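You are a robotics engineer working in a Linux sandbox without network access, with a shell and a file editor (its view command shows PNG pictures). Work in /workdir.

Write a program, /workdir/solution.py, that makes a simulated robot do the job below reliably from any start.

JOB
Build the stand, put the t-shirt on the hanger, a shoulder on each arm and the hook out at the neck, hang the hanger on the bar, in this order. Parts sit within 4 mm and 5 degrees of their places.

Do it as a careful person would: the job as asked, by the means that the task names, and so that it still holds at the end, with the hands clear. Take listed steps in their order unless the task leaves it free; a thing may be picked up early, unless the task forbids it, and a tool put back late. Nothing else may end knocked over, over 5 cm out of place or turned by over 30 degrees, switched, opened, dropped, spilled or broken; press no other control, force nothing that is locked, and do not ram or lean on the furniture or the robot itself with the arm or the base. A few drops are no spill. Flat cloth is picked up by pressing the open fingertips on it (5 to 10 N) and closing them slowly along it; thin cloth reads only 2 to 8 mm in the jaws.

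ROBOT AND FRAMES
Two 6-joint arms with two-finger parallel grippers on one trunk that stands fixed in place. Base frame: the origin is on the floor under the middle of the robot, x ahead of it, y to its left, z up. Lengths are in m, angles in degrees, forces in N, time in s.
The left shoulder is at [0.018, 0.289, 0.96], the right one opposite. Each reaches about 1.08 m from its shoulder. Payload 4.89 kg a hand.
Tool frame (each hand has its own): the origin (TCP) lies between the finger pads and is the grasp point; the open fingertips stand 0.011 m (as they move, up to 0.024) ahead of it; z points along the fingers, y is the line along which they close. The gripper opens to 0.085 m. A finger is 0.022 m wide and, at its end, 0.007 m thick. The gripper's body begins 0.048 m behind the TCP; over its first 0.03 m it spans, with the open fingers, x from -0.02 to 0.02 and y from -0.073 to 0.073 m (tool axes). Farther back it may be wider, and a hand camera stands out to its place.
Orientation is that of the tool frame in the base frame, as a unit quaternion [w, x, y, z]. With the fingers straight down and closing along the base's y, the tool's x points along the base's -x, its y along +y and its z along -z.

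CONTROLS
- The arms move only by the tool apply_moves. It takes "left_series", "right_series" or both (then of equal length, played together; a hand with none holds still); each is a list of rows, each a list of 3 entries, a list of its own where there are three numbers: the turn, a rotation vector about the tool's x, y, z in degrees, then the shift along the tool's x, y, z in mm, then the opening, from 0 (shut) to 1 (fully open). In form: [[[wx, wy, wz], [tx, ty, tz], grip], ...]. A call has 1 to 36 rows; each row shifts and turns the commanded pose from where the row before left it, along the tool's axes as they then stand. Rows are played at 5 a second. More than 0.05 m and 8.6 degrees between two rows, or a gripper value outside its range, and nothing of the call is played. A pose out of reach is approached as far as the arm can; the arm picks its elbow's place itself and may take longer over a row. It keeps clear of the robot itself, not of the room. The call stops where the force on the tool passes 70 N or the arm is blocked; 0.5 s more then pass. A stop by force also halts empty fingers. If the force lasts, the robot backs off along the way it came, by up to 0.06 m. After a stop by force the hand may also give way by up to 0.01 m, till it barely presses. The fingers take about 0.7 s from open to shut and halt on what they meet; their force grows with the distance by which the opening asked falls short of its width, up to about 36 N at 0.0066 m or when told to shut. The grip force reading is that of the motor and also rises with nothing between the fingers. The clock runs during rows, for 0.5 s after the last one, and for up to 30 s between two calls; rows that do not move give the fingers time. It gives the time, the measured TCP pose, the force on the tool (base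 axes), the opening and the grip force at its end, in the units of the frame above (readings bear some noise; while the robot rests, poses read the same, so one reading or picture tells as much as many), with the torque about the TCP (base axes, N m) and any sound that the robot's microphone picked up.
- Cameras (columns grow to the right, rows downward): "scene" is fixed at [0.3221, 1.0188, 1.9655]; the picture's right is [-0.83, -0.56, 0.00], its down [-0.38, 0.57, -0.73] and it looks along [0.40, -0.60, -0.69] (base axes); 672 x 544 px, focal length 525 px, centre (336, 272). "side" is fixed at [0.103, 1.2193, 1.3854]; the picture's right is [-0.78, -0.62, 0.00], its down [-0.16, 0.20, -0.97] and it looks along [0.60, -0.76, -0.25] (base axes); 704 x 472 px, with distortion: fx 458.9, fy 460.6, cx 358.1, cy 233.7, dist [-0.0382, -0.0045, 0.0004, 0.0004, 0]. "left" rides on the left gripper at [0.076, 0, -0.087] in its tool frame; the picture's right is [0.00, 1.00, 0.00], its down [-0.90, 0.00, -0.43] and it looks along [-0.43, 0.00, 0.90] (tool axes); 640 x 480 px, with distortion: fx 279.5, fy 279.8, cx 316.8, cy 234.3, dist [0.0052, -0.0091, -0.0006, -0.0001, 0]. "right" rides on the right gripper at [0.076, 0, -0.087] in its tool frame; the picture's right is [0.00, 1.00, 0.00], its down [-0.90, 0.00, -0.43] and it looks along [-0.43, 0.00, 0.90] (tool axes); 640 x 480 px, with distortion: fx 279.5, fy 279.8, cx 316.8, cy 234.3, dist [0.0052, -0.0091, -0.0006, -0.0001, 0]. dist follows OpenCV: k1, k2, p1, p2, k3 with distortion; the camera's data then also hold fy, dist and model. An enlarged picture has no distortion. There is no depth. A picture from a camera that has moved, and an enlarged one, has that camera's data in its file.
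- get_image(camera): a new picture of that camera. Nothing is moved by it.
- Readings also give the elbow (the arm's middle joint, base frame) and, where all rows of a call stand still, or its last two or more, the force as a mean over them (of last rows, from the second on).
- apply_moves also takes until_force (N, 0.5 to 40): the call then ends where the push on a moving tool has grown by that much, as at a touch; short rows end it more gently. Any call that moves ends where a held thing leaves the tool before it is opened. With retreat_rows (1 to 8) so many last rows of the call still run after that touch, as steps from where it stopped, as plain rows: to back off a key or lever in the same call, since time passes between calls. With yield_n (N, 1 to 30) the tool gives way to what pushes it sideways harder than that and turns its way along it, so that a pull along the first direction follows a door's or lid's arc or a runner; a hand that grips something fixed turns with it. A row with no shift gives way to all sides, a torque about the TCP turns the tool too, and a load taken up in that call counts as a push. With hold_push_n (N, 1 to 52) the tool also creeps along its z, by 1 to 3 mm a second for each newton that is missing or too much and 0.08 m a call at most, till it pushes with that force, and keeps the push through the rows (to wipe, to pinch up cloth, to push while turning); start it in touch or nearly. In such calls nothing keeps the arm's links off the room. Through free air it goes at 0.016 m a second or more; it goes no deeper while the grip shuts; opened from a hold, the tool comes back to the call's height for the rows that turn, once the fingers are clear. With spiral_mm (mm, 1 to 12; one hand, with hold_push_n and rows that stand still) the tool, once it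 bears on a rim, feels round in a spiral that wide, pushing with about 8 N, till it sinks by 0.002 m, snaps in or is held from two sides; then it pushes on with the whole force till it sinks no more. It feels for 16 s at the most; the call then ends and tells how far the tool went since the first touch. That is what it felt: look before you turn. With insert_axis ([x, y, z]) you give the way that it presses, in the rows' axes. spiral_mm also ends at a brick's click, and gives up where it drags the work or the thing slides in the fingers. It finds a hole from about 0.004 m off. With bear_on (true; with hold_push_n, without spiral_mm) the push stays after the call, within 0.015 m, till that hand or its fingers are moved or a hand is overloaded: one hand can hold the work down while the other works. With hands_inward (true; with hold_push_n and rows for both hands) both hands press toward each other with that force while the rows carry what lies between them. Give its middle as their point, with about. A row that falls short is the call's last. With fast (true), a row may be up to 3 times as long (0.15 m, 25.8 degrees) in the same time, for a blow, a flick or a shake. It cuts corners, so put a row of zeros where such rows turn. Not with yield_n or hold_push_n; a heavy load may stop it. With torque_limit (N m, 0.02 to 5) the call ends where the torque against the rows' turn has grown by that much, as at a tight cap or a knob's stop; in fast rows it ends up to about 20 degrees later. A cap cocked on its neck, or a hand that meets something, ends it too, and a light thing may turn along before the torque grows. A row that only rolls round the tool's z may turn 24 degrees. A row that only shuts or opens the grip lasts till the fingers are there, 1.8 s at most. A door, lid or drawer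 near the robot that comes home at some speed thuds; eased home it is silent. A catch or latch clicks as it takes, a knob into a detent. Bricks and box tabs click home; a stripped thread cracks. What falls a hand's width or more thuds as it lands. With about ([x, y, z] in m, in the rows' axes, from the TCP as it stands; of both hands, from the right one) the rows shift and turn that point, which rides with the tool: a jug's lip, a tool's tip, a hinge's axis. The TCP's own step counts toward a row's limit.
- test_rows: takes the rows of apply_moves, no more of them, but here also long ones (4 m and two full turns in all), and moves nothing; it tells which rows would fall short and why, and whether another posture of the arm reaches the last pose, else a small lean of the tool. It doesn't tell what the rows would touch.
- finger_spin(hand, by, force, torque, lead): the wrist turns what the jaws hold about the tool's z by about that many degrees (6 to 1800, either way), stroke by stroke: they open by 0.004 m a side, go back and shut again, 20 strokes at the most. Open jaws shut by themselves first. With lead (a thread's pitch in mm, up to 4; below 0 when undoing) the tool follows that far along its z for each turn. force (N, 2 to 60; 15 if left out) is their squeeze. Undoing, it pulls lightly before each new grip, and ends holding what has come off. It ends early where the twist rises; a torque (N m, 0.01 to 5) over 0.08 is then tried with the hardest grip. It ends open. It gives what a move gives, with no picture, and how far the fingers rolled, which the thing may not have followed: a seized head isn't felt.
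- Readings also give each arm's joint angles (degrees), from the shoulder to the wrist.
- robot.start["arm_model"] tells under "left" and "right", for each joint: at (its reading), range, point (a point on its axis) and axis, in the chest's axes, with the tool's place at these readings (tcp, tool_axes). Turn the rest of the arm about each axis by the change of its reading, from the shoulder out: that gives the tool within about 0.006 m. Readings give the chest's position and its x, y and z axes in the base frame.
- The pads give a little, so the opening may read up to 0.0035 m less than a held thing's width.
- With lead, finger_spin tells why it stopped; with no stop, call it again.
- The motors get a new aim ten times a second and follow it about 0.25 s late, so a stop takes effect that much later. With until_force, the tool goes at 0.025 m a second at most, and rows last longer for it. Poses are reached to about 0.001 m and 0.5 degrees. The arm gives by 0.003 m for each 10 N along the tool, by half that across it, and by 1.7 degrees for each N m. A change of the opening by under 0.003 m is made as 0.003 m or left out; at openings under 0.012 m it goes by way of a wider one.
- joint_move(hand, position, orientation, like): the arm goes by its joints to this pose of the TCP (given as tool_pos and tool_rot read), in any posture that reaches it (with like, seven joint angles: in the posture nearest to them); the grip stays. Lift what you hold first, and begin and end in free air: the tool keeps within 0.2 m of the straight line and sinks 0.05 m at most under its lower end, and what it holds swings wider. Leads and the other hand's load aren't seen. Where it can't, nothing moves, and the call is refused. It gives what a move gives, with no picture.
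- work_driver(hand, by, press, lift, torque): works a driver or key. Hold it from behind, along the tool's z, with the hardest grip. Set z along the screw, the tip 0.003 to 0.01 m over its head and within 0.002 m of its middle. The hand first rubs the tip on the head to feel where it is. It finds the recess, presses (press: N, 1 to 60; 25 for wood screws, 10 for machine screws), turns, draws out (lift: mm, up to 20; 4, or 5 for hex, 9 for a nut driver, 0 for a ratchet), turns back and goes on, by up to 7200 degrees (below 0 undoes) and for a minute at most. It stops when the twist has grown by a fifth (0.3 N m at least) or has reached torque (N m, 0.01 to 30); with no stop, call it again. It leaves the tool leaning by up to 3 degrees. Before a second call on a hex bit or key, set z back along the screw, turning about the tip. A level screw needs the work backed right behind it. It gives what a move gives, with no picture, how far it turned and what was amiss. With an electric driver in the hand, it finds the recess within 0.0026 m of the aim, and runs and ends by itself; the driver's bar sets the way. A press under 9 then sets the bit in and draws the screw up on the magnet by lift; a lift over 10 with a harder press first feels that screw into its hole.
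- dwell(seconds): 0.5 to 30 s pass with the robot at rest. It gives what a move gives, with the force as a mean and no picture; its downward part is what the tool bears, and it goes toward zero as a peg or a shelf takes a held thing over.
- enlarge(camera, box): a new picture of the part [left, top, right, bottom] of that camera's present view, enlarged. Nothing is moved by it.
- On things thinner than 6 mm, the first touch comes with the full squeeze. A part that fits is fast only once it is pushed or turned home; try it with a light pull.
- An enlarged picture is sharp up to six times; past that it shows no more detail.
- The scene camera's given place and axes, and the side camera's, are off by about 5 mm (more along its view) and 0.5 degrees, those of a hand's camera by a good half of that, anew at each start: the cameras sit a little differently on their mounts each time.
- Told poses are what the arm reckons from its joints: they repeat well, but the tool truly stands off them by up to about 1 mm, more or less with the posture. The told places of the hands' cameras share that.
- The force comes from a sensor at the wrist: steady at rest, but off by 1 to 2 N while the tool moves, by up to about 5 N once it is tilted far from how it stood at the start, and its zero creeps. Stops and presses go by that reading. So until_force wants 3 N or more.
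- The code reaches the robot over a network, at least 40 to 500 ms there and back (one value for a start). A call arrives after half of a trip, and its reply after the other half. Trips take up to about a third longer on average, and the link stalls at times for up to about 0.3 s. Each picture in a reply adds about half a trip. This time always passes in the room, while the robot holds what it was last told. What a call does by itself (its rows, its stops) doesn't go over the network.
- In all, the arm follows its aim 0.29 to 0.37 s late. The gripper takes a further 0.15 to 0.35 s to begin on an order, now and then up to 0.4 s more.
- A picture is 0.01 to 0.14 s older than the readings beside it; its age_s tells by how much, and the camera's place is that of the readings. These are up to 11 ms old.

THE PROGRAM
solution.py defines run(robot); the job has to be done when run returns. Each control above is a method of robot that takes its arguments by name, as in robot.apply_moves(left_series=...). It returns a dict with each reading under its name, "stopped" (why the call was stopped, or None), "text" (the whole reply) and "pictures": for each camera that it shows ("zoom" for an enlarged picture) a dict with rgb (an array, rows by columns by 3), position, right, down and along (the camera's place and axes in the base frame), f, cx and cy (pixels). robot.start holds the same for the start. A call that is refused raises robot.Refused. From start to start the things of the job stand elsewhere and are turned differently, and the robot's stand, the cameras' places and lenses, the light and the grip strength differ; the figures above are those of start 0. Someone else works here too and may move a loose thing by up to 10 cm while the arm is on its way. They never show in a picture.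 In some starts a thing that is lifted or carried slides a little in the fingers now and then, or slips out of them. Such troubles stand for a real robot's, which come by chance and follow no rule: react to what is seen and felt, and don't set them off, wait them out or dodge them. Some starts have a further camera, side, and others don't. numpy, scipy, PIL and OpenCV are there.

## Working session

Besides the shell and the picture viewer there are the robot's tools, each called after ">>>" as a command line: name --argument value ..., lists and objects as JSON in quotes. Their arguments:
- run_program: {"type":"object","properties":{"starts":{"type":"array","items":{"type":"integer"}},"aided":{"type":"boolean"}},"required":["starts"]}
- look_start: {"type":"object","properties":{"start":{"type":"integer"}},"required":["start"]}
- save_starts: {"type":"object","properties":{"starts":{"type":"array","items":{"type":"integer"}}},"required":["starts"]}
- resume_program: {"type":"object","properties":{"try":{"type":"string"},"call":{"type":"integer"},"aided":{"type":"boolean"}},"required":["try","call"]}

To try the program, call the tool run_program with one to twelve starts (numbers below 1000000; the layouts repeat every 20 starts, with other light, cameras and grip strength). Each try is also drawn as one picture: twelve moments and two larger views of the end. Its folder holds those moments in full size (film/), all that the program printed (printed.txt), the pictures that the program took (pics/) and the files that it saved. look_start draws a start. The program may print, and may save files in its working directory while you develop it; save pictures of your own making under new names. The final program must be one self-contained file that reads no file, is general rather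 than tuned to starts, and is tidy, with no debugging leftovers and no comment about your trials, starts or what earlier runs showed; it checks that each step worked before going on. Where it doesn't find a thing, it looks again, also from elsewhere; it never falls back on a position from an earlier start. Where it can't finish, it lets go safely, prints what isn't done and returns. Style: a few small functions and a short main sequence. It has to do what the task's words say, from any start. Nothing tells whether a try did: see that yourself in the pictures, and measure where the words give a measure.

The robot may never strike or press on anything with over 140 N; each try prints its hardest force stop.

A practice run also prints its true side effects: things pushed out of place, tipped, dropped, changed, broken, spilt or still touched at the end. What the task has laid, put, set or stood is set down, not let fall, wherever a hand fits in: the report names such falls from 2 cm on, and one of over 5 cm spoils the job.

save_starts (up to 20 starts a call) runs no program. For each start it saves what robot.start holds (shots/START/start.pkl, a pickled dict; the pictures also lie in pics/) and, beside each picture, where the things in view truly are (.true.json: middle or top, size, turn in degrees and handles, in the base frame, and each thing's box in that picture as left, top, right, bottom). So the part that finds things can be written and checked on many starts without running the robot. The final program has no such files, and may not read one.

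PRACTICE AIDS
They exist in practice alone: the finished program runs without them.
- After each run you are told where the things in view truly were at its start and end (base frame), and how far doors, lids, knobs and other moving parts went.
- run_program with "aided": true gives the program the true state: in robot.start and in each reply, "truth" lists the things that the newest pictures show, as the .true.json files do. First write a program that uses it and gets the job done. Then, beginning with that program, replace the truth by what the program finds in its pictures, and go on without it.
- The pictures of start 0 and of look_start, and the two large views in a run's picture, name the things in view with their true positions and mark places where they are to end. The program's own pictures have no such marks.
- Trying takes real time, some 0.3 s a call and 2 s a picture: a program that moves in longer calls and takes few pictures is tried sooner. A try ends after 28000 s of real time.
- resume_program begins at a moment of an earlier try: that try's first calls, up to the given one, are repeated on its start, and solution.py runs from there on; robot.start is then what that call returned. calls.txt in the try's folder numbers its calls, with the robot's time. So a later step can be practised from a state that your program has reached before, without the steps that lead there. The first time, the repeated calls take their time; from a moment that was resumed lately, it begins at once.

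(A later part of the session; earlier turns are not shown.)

```bash
cd /workdir && ls src exp dev && wc -l src/* exp/sh13.py
```

```text
dev:
fake.py
fits.py
g.sh
kin.py
lib.py
m.png
m2.png
mont.py
patch.py
scenes0.png
scenes1.png
short.py
src_018
t1.py

exp:
as0.py
as1.py
as2.py
common.py
dev.py
look1.py
r1.py
sh1.py
sh10.py
sh11.py
sh12.py
sh13.py
sh2.py
sh3.py
sh4.py
sh5.py
sh6.py
sh7.py
sh8.py
sh9.py

src:
a_core.py
b_kin.py
c_cam.py
d_plan.py
e_parts.py
f_see.py
g_find.py
h_hold.py
i_stand.py
j_shirt.py
  175 src/a_core.py
   64 src/b_kin.py
   84 src/c_cam.py
  132 src/d_plan.py
   76 src/e_parts.py
  201 src/f_see.py
  122 src/g_find.py
  156 src/h_hold.py
  304 src/i_stand.py
   65 src/j_shirt.py
   82 exp/sh13.py
 1461 total
```

```bash
cd /workdir && cat exp/sh13.py src/j_shirt.py
```

```text
def shirt(rig): return truth(rig,'t-shirt')[0]
def tell(rig,m):
    s=truth(rig,'t-shirt'); note(rig,f"{m} gaps {rig.gap('left')} {rig.gap('right')} F {rig.force('left')} {rig.force('right')} Tq {rig.now['right_torque']} neck {s and s[0]['neck']} own {s and s[0]['own_corners'][2:]} {[(t['yaw'],t['tilt']) for t in truth(rig,'hanger')]}")
def mv(rig,**a):
    for h in HANDS:
        if h in a:
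            at=rig.pose(h)
            for T in (a[h] if isinstance(a[h],list) else [a[h]]):
                for s in np.linspace(0.1,1,6):
                    q=joints_for(h,blend(at,T,s))
                    if slack(q)<0: raise Failed(f'{h} no reach {q} {T[:3,3]}')
                at=T
    s=rig.move(**{'step':0.048,'swing':8.5,**a})
    if s: raise Failed(s)
NOSE=np.array([0.166,0,-0.104]); APEX=np.array([0,0,-0.011]); ARMDIR=unit([0.17,0,-0.076])
def shirt_test(rig,n):
    lat,deep,tau,psi_end,tau_end,top={1:(.010,.012,20,95,0,42),10:(.014,.012,20,85,0,48),11:(.007,.016,20,95,-15,48),16:(.010,.020,27,85,-15,52),
        5:(.010,.012,12,105,0,48),12:(.014,.018,20,95,0,52),13:(.010,.006,20,80,0,45),18:(.007,.012,27,95,0,55)}.get(n,(.01,.012,20,95,0,45))
    f=85; F,L=heading(f),heading(f+90)
    def hold(point,local,psi,tau):
        R=turn(F,-tau)@turn(Z,f-180)@turn(Y,psi); return frame(point-R@local,R)@np.linalg.inv(rig.held['right'].pose)
    def snap(name,M,cams=('right','scene'),size=0.6):
        for c in cams: keep(rig,f'{name}_{c}',rig.picture(c) if c in HANDS else zoom_on(rig,c,M,size))
        tell(rig,name)
    survey(rig)
    for h in HANDS: calibrate(rig,h); park(rig,h)
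    t=truth(rig,'hanger') or [t for t in rig.robot.start['truth'] if t['name']=='hanger']; t=t[0]
    H=frame(np.r_[t['centre'][:2],HANGER_HEIGHT]+0.024*heading(t['yaw']+90),turn(Z,t['yaw']+180)@turn(X,90))
    seen=[p for p in rig.loose if p.kind=='hanger']
    note(rig,f"hanger seen {[(p.score,(p.pose-H)[:3,3],angle_between(p.pose,H)) for p in seen]}")
    if not seen or np.linalg.norm((seen[0].pose-H)[:3,3])>0.015 or angle_between(seen[0].pose,H)>5: rig.loose=[p for p in rig.loose if p.kind!='hanger']+[Part('hanger',H)]
    fetch_hanger(rig)
    D=STEM_GRIP@rig.held['right'].pose; note(rig,f"in hand {D[:3,3]} {np.degrees(Rotation.from_matrix(D[:3,:3]).as_rotvec())}")
    p=np.array([t for t in rig.robot.start['truth'] if t['name']=='t-shirt'][0]['corners'][0])
    C=np.array([0.58,0.12,1.42]); N=C+0.064*heading(f-135)-0.316*Z
    view=lambda N,d: sighting(N,0.24,f+d,75,110,5)
    travel(rig,'right',view(N,-45))
    T=tool([p[0],p[1],0.85],135); travel(rig,'left',T,0.6)
    mv(rig,left=shifted(T,-0.106*Z)); rig.jaws('left',0,1)
    top_pose=lambda d: tool(C,f-65+d,15,22)
    mv(rig,left=[shifted(T,0.15*Z),tool(C+[0,0.22,0],70,8),top_pose(0)],rest=8)
    rig.picture('right')
    d=wrap(f-135-yaw_of(np.array(shirt(rig)['neck'])-C)); note(rig,f'turn {d}')
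    if abs(d)>8: mv(rig,left=top_pose(d),swing=4,rest=6)
    else: d=0
    TL0=top_pose(d)
    for attempt in range(2):
        snap(f'a{attempt}',N,('right',)); mv(rig,right=view(N,-15),rest=1); snap(f'b{attempt}',N,('right',))
        N=np.array(shirt(rig)['neck']); up=Z*np.cos(np.radians(25))+L*np.sin(np.radians(25)); lf=np.cross(up,F)
        at=lambda a,s,l: N+a*F+s*up+l*lf
        mv(rig,right=[hold(at(-0.11,0.05,lat),NOSE,135,tau/2),hold(at(-0.045,0.03,lat),NOSE,145,tau)]); snap(f'c{attempt}',N,('scene','left'),0.35)
        mv(rig,right=[hold(at(deep,0,lat),NOSE,145,tau),hold(at(deep+0.006,-0.015,lat-0.012),NOSE,140,tau)],step=0.015); snap(f'd{attempt}',N,('scene','left'),0.35)
        E=at(-0.005,-0.058,0)
        mv(rig,right=[hold(at(deep+0.012,-0.06,lat-0.008),NOSE,128,tau),hold(E-0.015*Z,APEX+0.135*ARMDIR,118,tau*0.6)],step=0.015); snap(f'e{attempt}',N,('scene','right'),0.45)
        def sleeve(S,r,el): return frame(S+r*(F*np.cos(np.radians(el))+Z*np.sin(np.radians(el))),turn(L,(90-el)*0.4)@TL0[:3,:3])
        S1=E-0.02*Z-0.03*F; S2=E-0.08*F+0.02*Z
        mv(rig,right=[hold(S1,APEX+0.07*ARMDIR,(118+psi_end)/2,tau_end),hold(S2,APEX,psi_end,tau_end)],left=[sleeve(S1,0.39,70),sleeve(S2,0.40,psi_end-42)],step=0.02); snap(f'f{attempt}',S2)
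        S=np.array([C[0],-0.2,1.26]); r=0.44; psi=55; el=psi-36
        f0=rig.force('left')
        mv(rig,right=hold(S,APEX,psi,0),left=sleeve(S,r,el),step=0.03); snap(f'g{attempt}',S+0.15*F,('right','scene','side'),0.8)
        pull=lambda: np.linalg.norm(rig.force('left')-f0)
        while pull()<top-3 and r<0.75 and rig.gap('left')>0.0007:
            if r>0.535 and pull()<4: break
            r+=0.05 if pull()<10 else 0.03 if pull()<top-15 else 0.012
            mv(rig,left=sleeve(S,r,el),step=0.02); tell(rig,f'r {r:.3f}')
        if pull()>15: break
        if rig.gap('left')<0.0007 or attempt: return
        mv(rig,right=[hold(S2,APEX,psi_end,0),hold(E-0.12*F+0.12*Z,NOSE,130,0),view(N,-45)],left=[sleeve(S2,0.38,60),TL0,TL0],rest=6); lat=0.02-lat+0.002
    M=S+0.15*F; snap('h',M,('right','scene','side'))
    mv(rig,right=hold(S,APEX,el+22,0),swing=4); snap('i',M,('right','scene','side'))
    mv(rig,right=hold(S+0.03*Z,APEX,0,0),left=sleeve(S+0.03*Z,r,el),swing=4); snap('j',M,('right','scene','side'))
    S=S+0.03*Z
    mv(rig,left=[sleeve(S,0.42,5),sleeve(S,0.30,-15)],step=0.03); snap('k',M,('right','scene','side'),0.8)
    rig.jaws('left',0.6,1)
    mv(rig,left=[shifted(rig.pose('left'),[0,0.07,0.05]),tool([0.5,0.4,1.3],-40,40)],right=[hold(S+[0.08,0.1,0.03],APEX,0,0)]*2,rest=3); snap('z',S+[0.08,0.1,-0.15],('right','left','scene','side'),0.9)
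_run=run
def run(robot):
    rig=Rig(robot); n=layout(rig)
    if n in (0,4,6,19): return _run(robot)
    RIG.append(rig)
    try: shirt_test(rig,n)
    except Failed as e: note(rig,f'!! {e}')


# ---------------------------------------------------------------- the hanger

STEM_GRIP = grip(0 * Z, 90, 90, short=0.002)


def bar_grips():
    """Grips on the hanger's lower bar, from the face that lies up."""
    for lean, slant, x, side in product((20, 35, 5, 45), (0, 20, -20, 35, -35), (0, 0.11, -0.11), (1, -1)):
        along = unit([np.tan(np.radians(slant)), -1, np.tan(np.radians(lean))])
        yield aim(np.array([x, 0, -0.1215]) - 0.004 * along, along, side * X)


def hanger_meetings(rig, G):
    """(ease, giver's pose, taker's pose) of the ways to pass the hanger from the left hand's grip G to the right hand."""
    for yaw, lean, roll in product((65, 75, 55, 85), (90, 105, 120), (0, 45, -45, 90, -90, 135, -135)):
        taking = tool(MEETING_PLACE, yaw, lean, roll)
        giving = taking @ np.linalg.inv(STEM_GRIP) @ G
        if slack(q := joints_for('left', giving)) > 10 and slack(joints_for('left', shifted(giving, -0.08 * giving[:3, 2]))) > 0:
            room = Room(rig, 'right', gap=0.04, beside=arm_balls('left', q, 0.005, NOTHING))
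            yield room.ease(taking, shifted(taking, -0.07 * taking[:3, 2])), giving, taking


def hanger_plans(rig, part):
    room = Room(rig, 'left', gap=0.03, beside=NOTHING, without=[part])
    for G in bar_grips():
        T = above_table(part.pose @ G)
        if (ease := room.ease(T, shifted(T, 0.08 * Z))) > 0:
            G = np.linalg.inv(part.pose) @ T
            yield min(ease, easiest(hanger_meetings(rig, G))[0]), G


def fetch_hanger(rig):
    """Gets the hanger into the right hand, held by its stem, and measures how it sits there."""
    if not holds(rig, 'left'):
        part = next((p for p in rig.loose if p.kind == 'hanger'), None)
        if not part:
            raise Failed('the hanger is not in sight')
        spot = placed(part.pose, -0.04 * Z)
        pic = look_at(rig, 'left', spot, 0.6, from_above('left', spot, 0.36))
        score, P = edge_fit([pic], part.pose, SOLIDS['hanger'], [0.02 * X, 0.02 * Y], [6 * Z])
        rig.loose[rig.loose.index(part)] = part = Part('hanger', P)
        ease, *plan = easiest(hanger_plans(rig, part))
        if score < 0.3 or not ease:
            raise Failed('the hanger is not to be had where it was seen')
        pick(rig, 'left', part, P, *plan)
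    ease, *poses = easiest(hanger_meetings(rig, np.linalg.inv(rig.held['left'].pose)))
    hand_over(rig, 'left', *poses)
    measure_hanger(rig)


def measure_hanger(rig):
    T = tool([0.68, -0.05, 1.15], 10, 90, 120)
    travel(rig, 'right', T)
    P = T @ rig.held['right'].pose
    tip = placed(P, [0.06, 0, -0.08])
    views = [(0.3, yaw, lean, 0, 10) for yaw in (-60, -50, -70) for lean in (65, 50, 80)]
    pics = [rig.picture('right'), look_at(rig, 'left', tip, 0.5, views)]
    x, y, z = P[:3, :3].T
    score, P = edge_fit(pics, P, SOLIDS['hanger'], [0.003 * y, 0.003 * z], [7 * y, 7 * z])
    score, P = edge_fit(pics, P, SOLIDS['hanger'], [0.002 * y, 0.002 * z], [5 * x, 2 * y, 2 * z])
    park(rig, 'left')
    if score > 0.25:
        rig.held['right'] = Part('hanger', np.linalg.inv(rig.pose('right')) @ P)
```

```bash
cd /workdir && cat src/a_core.py src/b_kin.py src/c_cam.py src/d_plan.py
```

```text
from itertools import chain as iter_chain, product

import numpy as np
import cv2
from scipy import ndimage, optimize
from scipy.spatial.distance import cdist
from scipy.spatial.transform import Rotation

HANDS = ('left', 'right')
OTHER = {'left': 'right', 'right': 'left'}
SIDE = {'left': 1, 'right': -1}
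X, Y, Z = np.eye(3)
SPAN = 0.085


class Failed(Exception):
    """A step did not work."""


def unit(v):
    return np.asarray(v, float) / np.linalg.norm(v)


def turn(axis, degrees):
    return Rotation.from_rotvec(unit(axis) * np.radians(degrees)).as_matrix()


def frame(p, R=np.eye(3)):
    T = np.eye(4)
    T[:3, :3], T[:3, 3] = R, p
    return T


def aim(p, along, camera_side):
    """Tool pose at p with the fingers along `along` and the camera toward `camera_side`."""
    z = unit(along)
    y = unit(np.cross(z, camera_side))
    return frame(p, np.column_stack([np.cross(y, z), y, z]))


def tool(p, yaw=0.0, lean=0.0, roll=0.0):
    """Tool pose: fingers down, leaned by `lean` toward the heading `yaw`, rolled about themselves."""
    return frame(p, turn(Z, yaw) @ turn(Y, 180 - lean) @ turn(Z, roll))


def shifted(T, d):
    return frame(T[:3, 3] + d, T[:3, :3])


def heading(degrees):
    return np.array([np.cos(np.radians(degrees)), np.sin(np.radians(degrees)), 0.0])


def yaw_of(v):
    return float(np.degrees(np.arctan2(v[1], v[0])))


def wrap(degrees, period=360):
    return (degrees + period / 2) % period - period / 2


def angle_between(A, B):
    return float(np.degrees(Rotation.from_matrix(A[:3, :3].T @ B[:3, :3]).magnitude()))


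def blend(A, B, s):
    w = Rotation.from_matrix(A[:3, :3].T @ B[:3, :3]).as_rotvec()
    return frame(A[:3, 3] + s * (B[:3, 3] - A[:3, 3]), A[:3, :3] @ Rotation.from_rotvec(w * s).as_matrix())


def steps_between(A, B, step, swing):
    return max(1, int(np.ceil(max(np.linalg.norm(B[:3, 3] - A[:3, 3]) / step, angle_between(A, B) / swing))))


def choose(options, rate, trouble):
    """The first option that rates well, else the best one that is possible at all."""
    best, top = None, 0
    for option in options:
        score = rate(option)
        if score >= 0.7:
            return option
        if score > top:
            best, top = option, score
    if not top:
        raise Failed(trouble)
    return best


def rows_of(start, poses, grip):
    rows = []
    for k, T in enumerate(poses):
        D = np.linalg.inv(start) @ T
        rows.append([np.degrees(Rotation.from_matrix(D[:3, :3]).as_rotvec()).tolist(), (D[:3, 3] * 1000).tolist(),
                     float(grip[k] if np.ndim(grip) else grip)])
        start = T
    return rows


class Rig:
    """The robot, its last readings and what it knows of the things round it."""

    def __init__(self, robot):
        self.robot = robot
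        self.now = dict(robot.start)
        self.fixed = {}
        self.loose = []
        self.held = dict.fromkeys(HANDS)
        self.sockets = {}
        self.mounts = {h: np.zeros(6) for h in HANDS}
        self.grip = {h: (1.0 if self.now[h + '_finger_gap'] > 0.08 else 0.0 if self.now[h + '_grip_force'] > 5 else self.now[h + '_finger_gap'] / SPAN) for h in HANDS}

    def call(self, name, **args):
        reply = getattr(self.robot, name)(**args)
        self.now.update(reply)
        return reply

    def pose(self, hand):
        w, x, y, z = self.now[hand + '_tool_rot']
        return frame(self.now[hand + '_tool_pos'], Rotation.from_quat([x, y, z, w]).as_matrix())

    def gap(self, hand):
        return self.now[hand + '_finger_gap']

    def force(self, hand):
        return np.array(self.now[hand + '_force'])

    def joints(self, hand):
        return np.delete(np.array(self.now[hand + '_joint angles']), 2)

    def play(self, paths, grips=None, **options):
        """Plays equally long lists of poses; returns why it was stopped, or None."""
        self.grip.update(grips or {})
        rows = {h: rows_of(self.pose(h), path, self.grip[h]) for h, path in paths.items()}
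        for h in paths:
            self.grip[h] = rows[h][-1][2]
        count = len(next(iter(rows.values())))
        for k in range(0, count, 36):
            reply = self.call('apply_moves', **{h + '_series': r[k:k + 36] for h, r in rows.items()}, **options)
            if reply['stopped']:
                return reply['stopped']
        return None

    def move(self, step=0.04, swing=8.0, rest=0, grips=None, options=None, **goals):
        """Straight moves through one pose or a list of poses for each hand named."""
        goals = {h: (g if isinstance(g, list) else [g]) for h, g in goals.items()}
        at = {h: self.pose(h) for h in goals}
        paths = {h: [] for h in goals}
        for k in range(len(next(iter(goals.values())))):
            n = max(steps_between(at[h], goals[h][k], step, swing) for h in goals)
            for h in goals:
                paths[h] += [blend(at[h], goals[h][k], (i + 1) / n) for i in range(n)]
                at[h] = goals[h][k]
        for h in goals:
            paths[h] += [at[h]] * rest
        return self.play(paths, grips, **(options or {}))

    def go(self, hand, goal, **args):
        return self.move(**{hand: goal}, **args)

    def jaws(self, hand, opening, rows=3):
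        self.play({hand: [self.pose(hand)] * rows}, {hand: opening})
        return self.gap(hand)

    def picture(self, camera, box=None):
        """A picture, with the camera's place corrected and a mask of what the robot doesn't hide."""
        if box is None:
            pic = self.call('get_image', camera=camera)['pictures'][camera]
        else:
            pic = self.call('enlarge', camera=camera, box=[int(v) for v in box])['pictures']['zoom']
        pic = {key: np.array(value) if isinstance(value, list) else value for key, value in pic.items()}
        balls = [arm_balls(h, self.joints(h), self.gap(h), NOTHING) for h in HANDS if h != camera]
        if camera in HANDS:
            pic = remounted(dict(pic, tool=self.pose(camera)), self.mounts[camera])
            balls.append(carried(pic['tool'], np.vstack([HAND_BALLS[[2, 5, 6, 7]], finger_balls(self.gap(camera))])))
        return dict(pic, clear=clear_of(pic, np.vstack(balls)))


# ---------------------------------------------------------------- the arms

SHOULDER = np.array([0.06, 0.42, 0.96])
UPPER, FORE, OFFSET, WRIST, HAND_LENGTH = 0.425, 0.392, 0.134, 0.1, 0.242
TOOL_AT_ZERO = np.array([[-1.0, 0, 0], [0, 0, -1], [0, -1, 0]])
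LIMITS = np.array([[-170, 170], [-95, 112], [2, 164], [-66, 273], [-170, 170], [-175, 175]], float)
MIRROR = np.diag([1.0, -1, 1, 1])


def rot(k, degrees):
    c, s = np.cos(np.radians(degrees)), np.sin(np.radians(degrees))
    i, j = (k + 1) % 3, (k + 2) % 3
    R = np.eye(3)
    R[i, i], R[i, j], R[j, i], R[j, j] = c, -s, s, c
    return R


def links(hand, q):
    """Tool pose and the corner points of the arm for six joint angles."""
    R1 = rot(2, -q[0])
    R2 = R1 @ rot(1, q[1])
    R3 = R2 @ rot(1, q[2])
    R4 = R3 @ rot(1, -q[3])
    R = R4 @ rot(0, q[4]) @ rot(1, q[5]) @ TOOL_AT_ZERO
    out = R1[:, 1]
    elbow = SHOULDER + UPPER * R2[:, 2]
    fore = elbow + FORE * R3[:, 2]
    knee = fore - OFFSET * out
    wrist = knee + WRIST * R4[:, 0]
    T = frame(wrist + HAND_LENGTH * R[:, 2], R)
    points = np.array([SHOULDER - 0.138 * out, elbow - 0.138 * out, elbow - 0.007 * out, fore - 0.007 * out, knee, wrist])
    return (T, points) if hand == 'left' else (MIRROR @ T @ MIRROR, points * [1, -1, 1])


def joints_for(hand, T, flip=1):
    """Joint angles that reach T with the elbow up, or None; `flip` picks the wrist's side."""
    T = T if hand == 'left' else MIRROR @ T @ MIRROR
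    w = T[:3, 3] - HAND_LENGTH * T[:3, 2] - SHOULDER
    radius = np.hypot(w[0], w[1])
    if radius < OFFSET + 0.01:
        return None
    swing = np.degrees(np.arctan2(w[1], w[0]) + np.arcsin(OFFSET / radius))
    R1 = rot(2, -swing)
    w, R = R1 @ w, R1 @ T[:3, :3] @ TOOL_AT_ZERO.T
    q5 = flip * np.degrees(np.arccos(np.clip(R[1, 1], -1, 1)))
    pitch = np.arctan2(flip * R[0, 1], flip * R[2, 1])
    q6 = np.degrees(np.arctan2(flip * R[1, 0], -flip * R[1, 2]))
    x, z = w[0] - WRIST * np.cos(pitch), w[2] + WRIST * np.sin(pitch)
    c = (x * x + z * z - UPPER ** 2 - FORE ** 2) / (2 * UPPER * FORE)
    if abs(c) > 1:
        return None
    q3 = np.arccos(c)
    q2 = np.arctan2(x, z) - np.arctan2(FORE * np.sin(q3), UPPER + FORE * np.cos(q3))
    q4 = wrap(np.degrees(q2 + q3 - pitch) - 103.5) + 103.5
    return np.array([-swing, np.degrees(q2), np.degrees(q3), q4, q5, q6])


def slack(q):
    """How far, in degrees, a posture is from the joints' ends, the stretched elbow and the lined-up wrist."""
    if q is None:
        return -100.0
    return float(min(np.min(q - LIMITS[:, 0]), np.min(LIMITS[:, 1] - q), q[2] - 12, abs(q[4]) - 15, 165 - abs(q[4])))


# ---------------------------------------------------------------- cameras

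LENS = np.array([0.076, 0.0, -0.087])


def axes_of(pic):
    return np.array([pic['right'], pic['down'], pic['along']], float)


def lens_of(pic):
    K = np.array([[pic['f'], 0, pic['cx']], [0, pic.get('fy', pic['f']), pic['cy']], [0, 0, 1.0]])
    return K, np.array(pic.get('dist', np.zeros(5)), float)


def project(pic, points):
    """Pixel coordinates (pixel centres at whole numbers) of points in the base frame."""
    c = (np.asarray(points, float) - pic['position']) @ axes_of(pic).T
    K, (k1, k2, p1, p2, k3) = lens_of(pic)
    depth = np.maximum(c[..., 2], 1e-4)
    x, y = c[..., 0] / depth, c[..., 1] / depth
    r2 = np.minimum(x * x + y * y, 3.0)
    gain = 1 + r2 * (k1 + r2 * (k2 + r2 * k3))
    u = x * gain + 2 * p1 * x * y + p2 * (r2 + 2 * x * x)
    v = y * gain + p1 * (r2 + 2 * y * y) + 2 * p2 * x * y
    return np.stack([K[0, 0] * u + K[0, 2], K[1, 1] * v + K[1, 2]], -1) - 0.5


def rays(pic, pixels):
    pixels = np.asarray(pixels, float)
    flat = cv2.undistortPoints(pixels.reshape(-1, 1, 2) + 0.5, *lens_of(pic)).reshape(-1, 2)
    d = np.column_stack([flat, np.ones(len(flat))]) @ axes_of(pic)
    return (d / np.linalg.norm(d, axis=1, keepdims=True)).reshape(pixels.shape[:-1] + (3,))


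def on_level(pic, pixels, z):
    d = rays(pic, pixels)
    return pic['position'] + d * ((z - pic['position'][2]) / d[..., 2:])


def remounted(pic, change):
    """A hand camera's picture as if the camera were shifted and turned on its mount."""
    R = pic['tool'][:3, :3]
    W = R @ Rotation.from_rotvec(change[3:6]).as_matrix() @ R.T
    return dict(pic, position=pic['position'] + R @ change[:3], **{k: W @ pic[k] for k in ('right', 'down', 'along')})


def camera_at(rig, hand, T):
    R = T[:3, :3]
    return dict(rig.robot.start['pictures'][hand], position=T[:3, 3] + R @ LENS, right=R @ Y,
                down=R @ [-0.903, 0, -0.43], along=R @ [-0.43, 0, 0.903])


def in_view(pic, point):
    """Whether a hand camera shows a point, and not behind the gripper's body."""
    u, v = project(pic, point)
    return bool(25 < u < 615 and 25 < v < 350)


def zoom_on(rig, camera, point, size):
    """Enlarged picture of a field `size` metres wide round a point."""
    pic = camera_at(rig, camera, rig.pose(camera)) if camera in HANDS else rig.robot.start['pictures'][camera]
    full = np.array(pic['rgb'].shape[1::-1])
    half = full / 2 * np.clip(size * pic['f'] / np.linalg.norm(point - pic['position']) / full[0], 1 / 6, 1)
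    middle = np.clip(project(pic, point), half, full - half)
    return rig.picture(camera, np.round(np.r_[middle - half, middle + half]))


def sighting(target, distance, yaw, lean, roll=0, off=5):
    """Tool pose whose camera sees a target along a heading and lean, `off` degrees aside of the fingers' line."""
    R = tool(target, yaw, lean, roll)[:3, :3]
    return frame(target - distance * R[:, 2] - R @ turn(Y, off) @ LENS, R @ turn(Y, off))


def clear_of(pic, balls):
    """1 where none of the balls covers the picture."""
    mask = np.ones(pic['rgb'].shape[:2], np.float32)
    for ball in balls:
        towards = ball[:3] - pic['position']
        if towards @ pic['along'] > ball[3]:
            rim = project(pic, ball[:3] + (ball[3] + 0.003) * spokes(towards, 12))
            cv2.fillConvexPoly(mask, np.clip(rim, -9999, 9999).astype(np.int32), 0)
    return mask


# ---------------------------------------------------------------- keeping clear

TABLE = 0.72
ARM_BALLS = ((0, 1, 7, 0.06), (1, 2, 2, 0.065), (2, 3, 8, 0.045), (3, 4, 3, 0.078), (4, 5, 3, 0.055))
HAND_BALLS = np.array([[0, 0, -0.19, 0.045], [0, 0, -0.145, 0.045], [0, 0, -0.105, 0.04], [0.081, 0, -0.098, 0.033],
                       [0.05, 0, -0.125, 0.03], [0, 0, -0.068, 0.022], [0, 0.036, -0.07, 0.024], [0, -0.036, -0.07, 0.024],
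                       [0, 0.058, -0.068, 0.016], [0, -0.058, -0.068, 0.016], [-0.034, 0, -0.098, 0.027]])
TRUNK = np.array([[0, y, z, 0.17] for y in (-0.2, 0, 0.2) for z in (0.75, 0.9)])
NOTHING = np.zeros((0, 4))


def chain(a, b, radius, count=None):
    """Balls (x, y, z, radius) along a line."""
    count = count or int(np.linalg.norm(np.subtract(b, a)) / 0.015) + 2
    return np.column_stack([np.linspace(a, b, count), np.full(count, radius)])


def carried(T, balls):
    return np.column_stack([balls[:, :3] @ T[:3, :3].T + T[:3, 3], balls[:, 3]])


def finger_balls(gap):
    return np.array([[0, s * (gap / 2 + y), z, r] for s in (1, -1)
                     for y, z, r in ((0.003, 0.008, 0.011), (0.005, -0.012, 0.012), (0.015, -0.038, 0.016))])


def arm_balls(hand, q, gap, load):
    T, p = links(hand, q)
    own = carried(T, np.vstack([HAND_BALLS, finger_balls(gap), load]))
    return np.vstack([chain(p[a], p[b], r, n) for a, b, n, r in ARM_BALLS] + [own])


def distances(balls, others):
    """For each ball, the free distance to the nearest of the others."""
    if not len(others):
        return np.ones(len(balls))
    return (cdist(balls[:, :3], others[:, :3]) - others[:, 3]).min(1) - balls[:, 3]


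def load_of(rig, hand):
    return rig.held[hand].balls() if rig.held[hand] else NOTHING


def outward(hand, point):
    """The heading from a shoulder to a point."""
    return yaw_of(point - SHOULDER * [1, SIDE[hand], 1])


class Room:
    """What one arm has to keep clear of: the table, the things on it and the other arm."""

    def __init__(self, rig, hand, gap=None, load=None, beside=None, without=()):
        other = OTHER[hand]
        self.hand = hand
        self.gap = rig.gap(hand) if gap is None else gap
        self.load = load_of(rig, hand) if load is None else load
        self.things = np.vstack([NOTHING] + [balls for name, balls in rig.fixed.items() if name not in without]
                                + [part.balls() for part in rig.loose if part not in without])
        self.arm = arm_balls(other, rig.joints(other), rig.gap(other), load_of(rig, other)) if beside is None else beside

    def clearances(self, q):
        balls = arm_balls(self.hand, q, self.gap, self.load)
        return np.array([balls[:, 2] - balls[:, 3] - TABLE, distances(balls, self.things), distances(balls, self.arm),
                         np.r_[np.ones(12), distances(balls[12:], TRUNK)]])

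    def ease(self, *poses):
        """1 where all poses are reached with room to spare, below 0 where one is not reached or collides."""
        worst = 1.0
        for T in poses:
            q = joints_for(self.hand, T)
            worst = min(worst, slack(q) / 15)
            if worst < 0:
                break
            worst = min(worst, (self.clearances(q).min(1) / [0.003, 0.005, 0.008, 0.03]).min())
        return worst


def route(room, start, goal):
    """Joint angles along a free way between two postures."""
    need = np.minimum(np.array([[0.11], [0.035], [0.05], [0.04]]), np.minimum(room.clearances(start), room.clearances(goal)))
    need -= np.clip(need / 4, 0.002, 0.01)

    def between(a, b):
        return np.linspace(a, b, int(np.abs(b - a).max() / 1.5) + 2)[1:]

    def free(a, b):
        way = between(a, b)
        return all((room.clearances(q) > need).all() for q in np.vstack([way[::-6], way]))

    random = np.random.default_rng(0)
    low, high = LIMITS[:, 0] + 5, LIMITS[:, 1] - 5
    low[2], low[4], high[4] = 15, 25, 155
    trees = [[start]], [[goal]]
    for attempt in range(1500):
        mine, theirs = trees[attempt % 2], trees[1 - attempt % 2]
        branch = mine[random.integers(len(mine)) if attempt > 200 else 0]
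        if attempt:
            via = branch[-1] + random.uniform(0, 0.7) * (theirs[0][0] - branch[-1])
            via = np.clip(via + random.normal(size=6) * min(4 + attempt / 6, 25), low, high)
            if not free(branch[-1], via):
                continue
            branch = branch + [via]
            mine.append(branch)
        for meeting in sorted(theirs, key=lambda b: np.abs(b[-1] - branch[-1]).sum())[:2]:
            if free(branch[-1], meeting[-1]):
                corners = (branch + meeting[::-1])[::-1 if attempt % 2 else 1]
                return np.vstack([between(a, b) for a, b in zip(corners, corners[1:])])
    raise Failed(f'the {room.hand} arm has no free way')


def travel(rig, hand, goal, opening=None, rest=0):
    """Brings a hand to a pose by a way that keeps clear of everything known."""
    end = joints_for(hand, goal)
    if slack(end) < -8:
        raise Failed(f'the {hand} hand cannot reach {goal[:3, 3].round(2)}')
    room = Room(rig, hand, gap=None if opening is None else max(rig.gap(hand), opening * SPAN))
    poses = [links(hand, q)[0] for q in route(room, joints_for(hand, rig.pose(hand)), end)]
    path = [rig.pose(hand)]
    for T, following in zip(poses, poses[1:]):
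        if steps_between(path[-1], following, 0.049, 8.5) > 1:
            path.append(T)
    stop = rig.go(hand, path[1:] + [goal], step=0.049, swing=8.5, rest=rest, grips=None if opening is None else {hand: opening})
    if stop or np.linalg.norm(rig.pose(hand)[:3, 3] - goal[:3, 3]) > 0.01:
        raise Failed(f'the {hand} hand did not get there: {stop}')


def park(rig, hand):
    home = tool([0.5, 0.5 * SIDE[hand], 1.12], 0, 20)
    if np.linalg.norm(rig.pose(hand)[:3, 3] - home[:3, 3]) > 0.02:
        travel(rig, hand, home)
```

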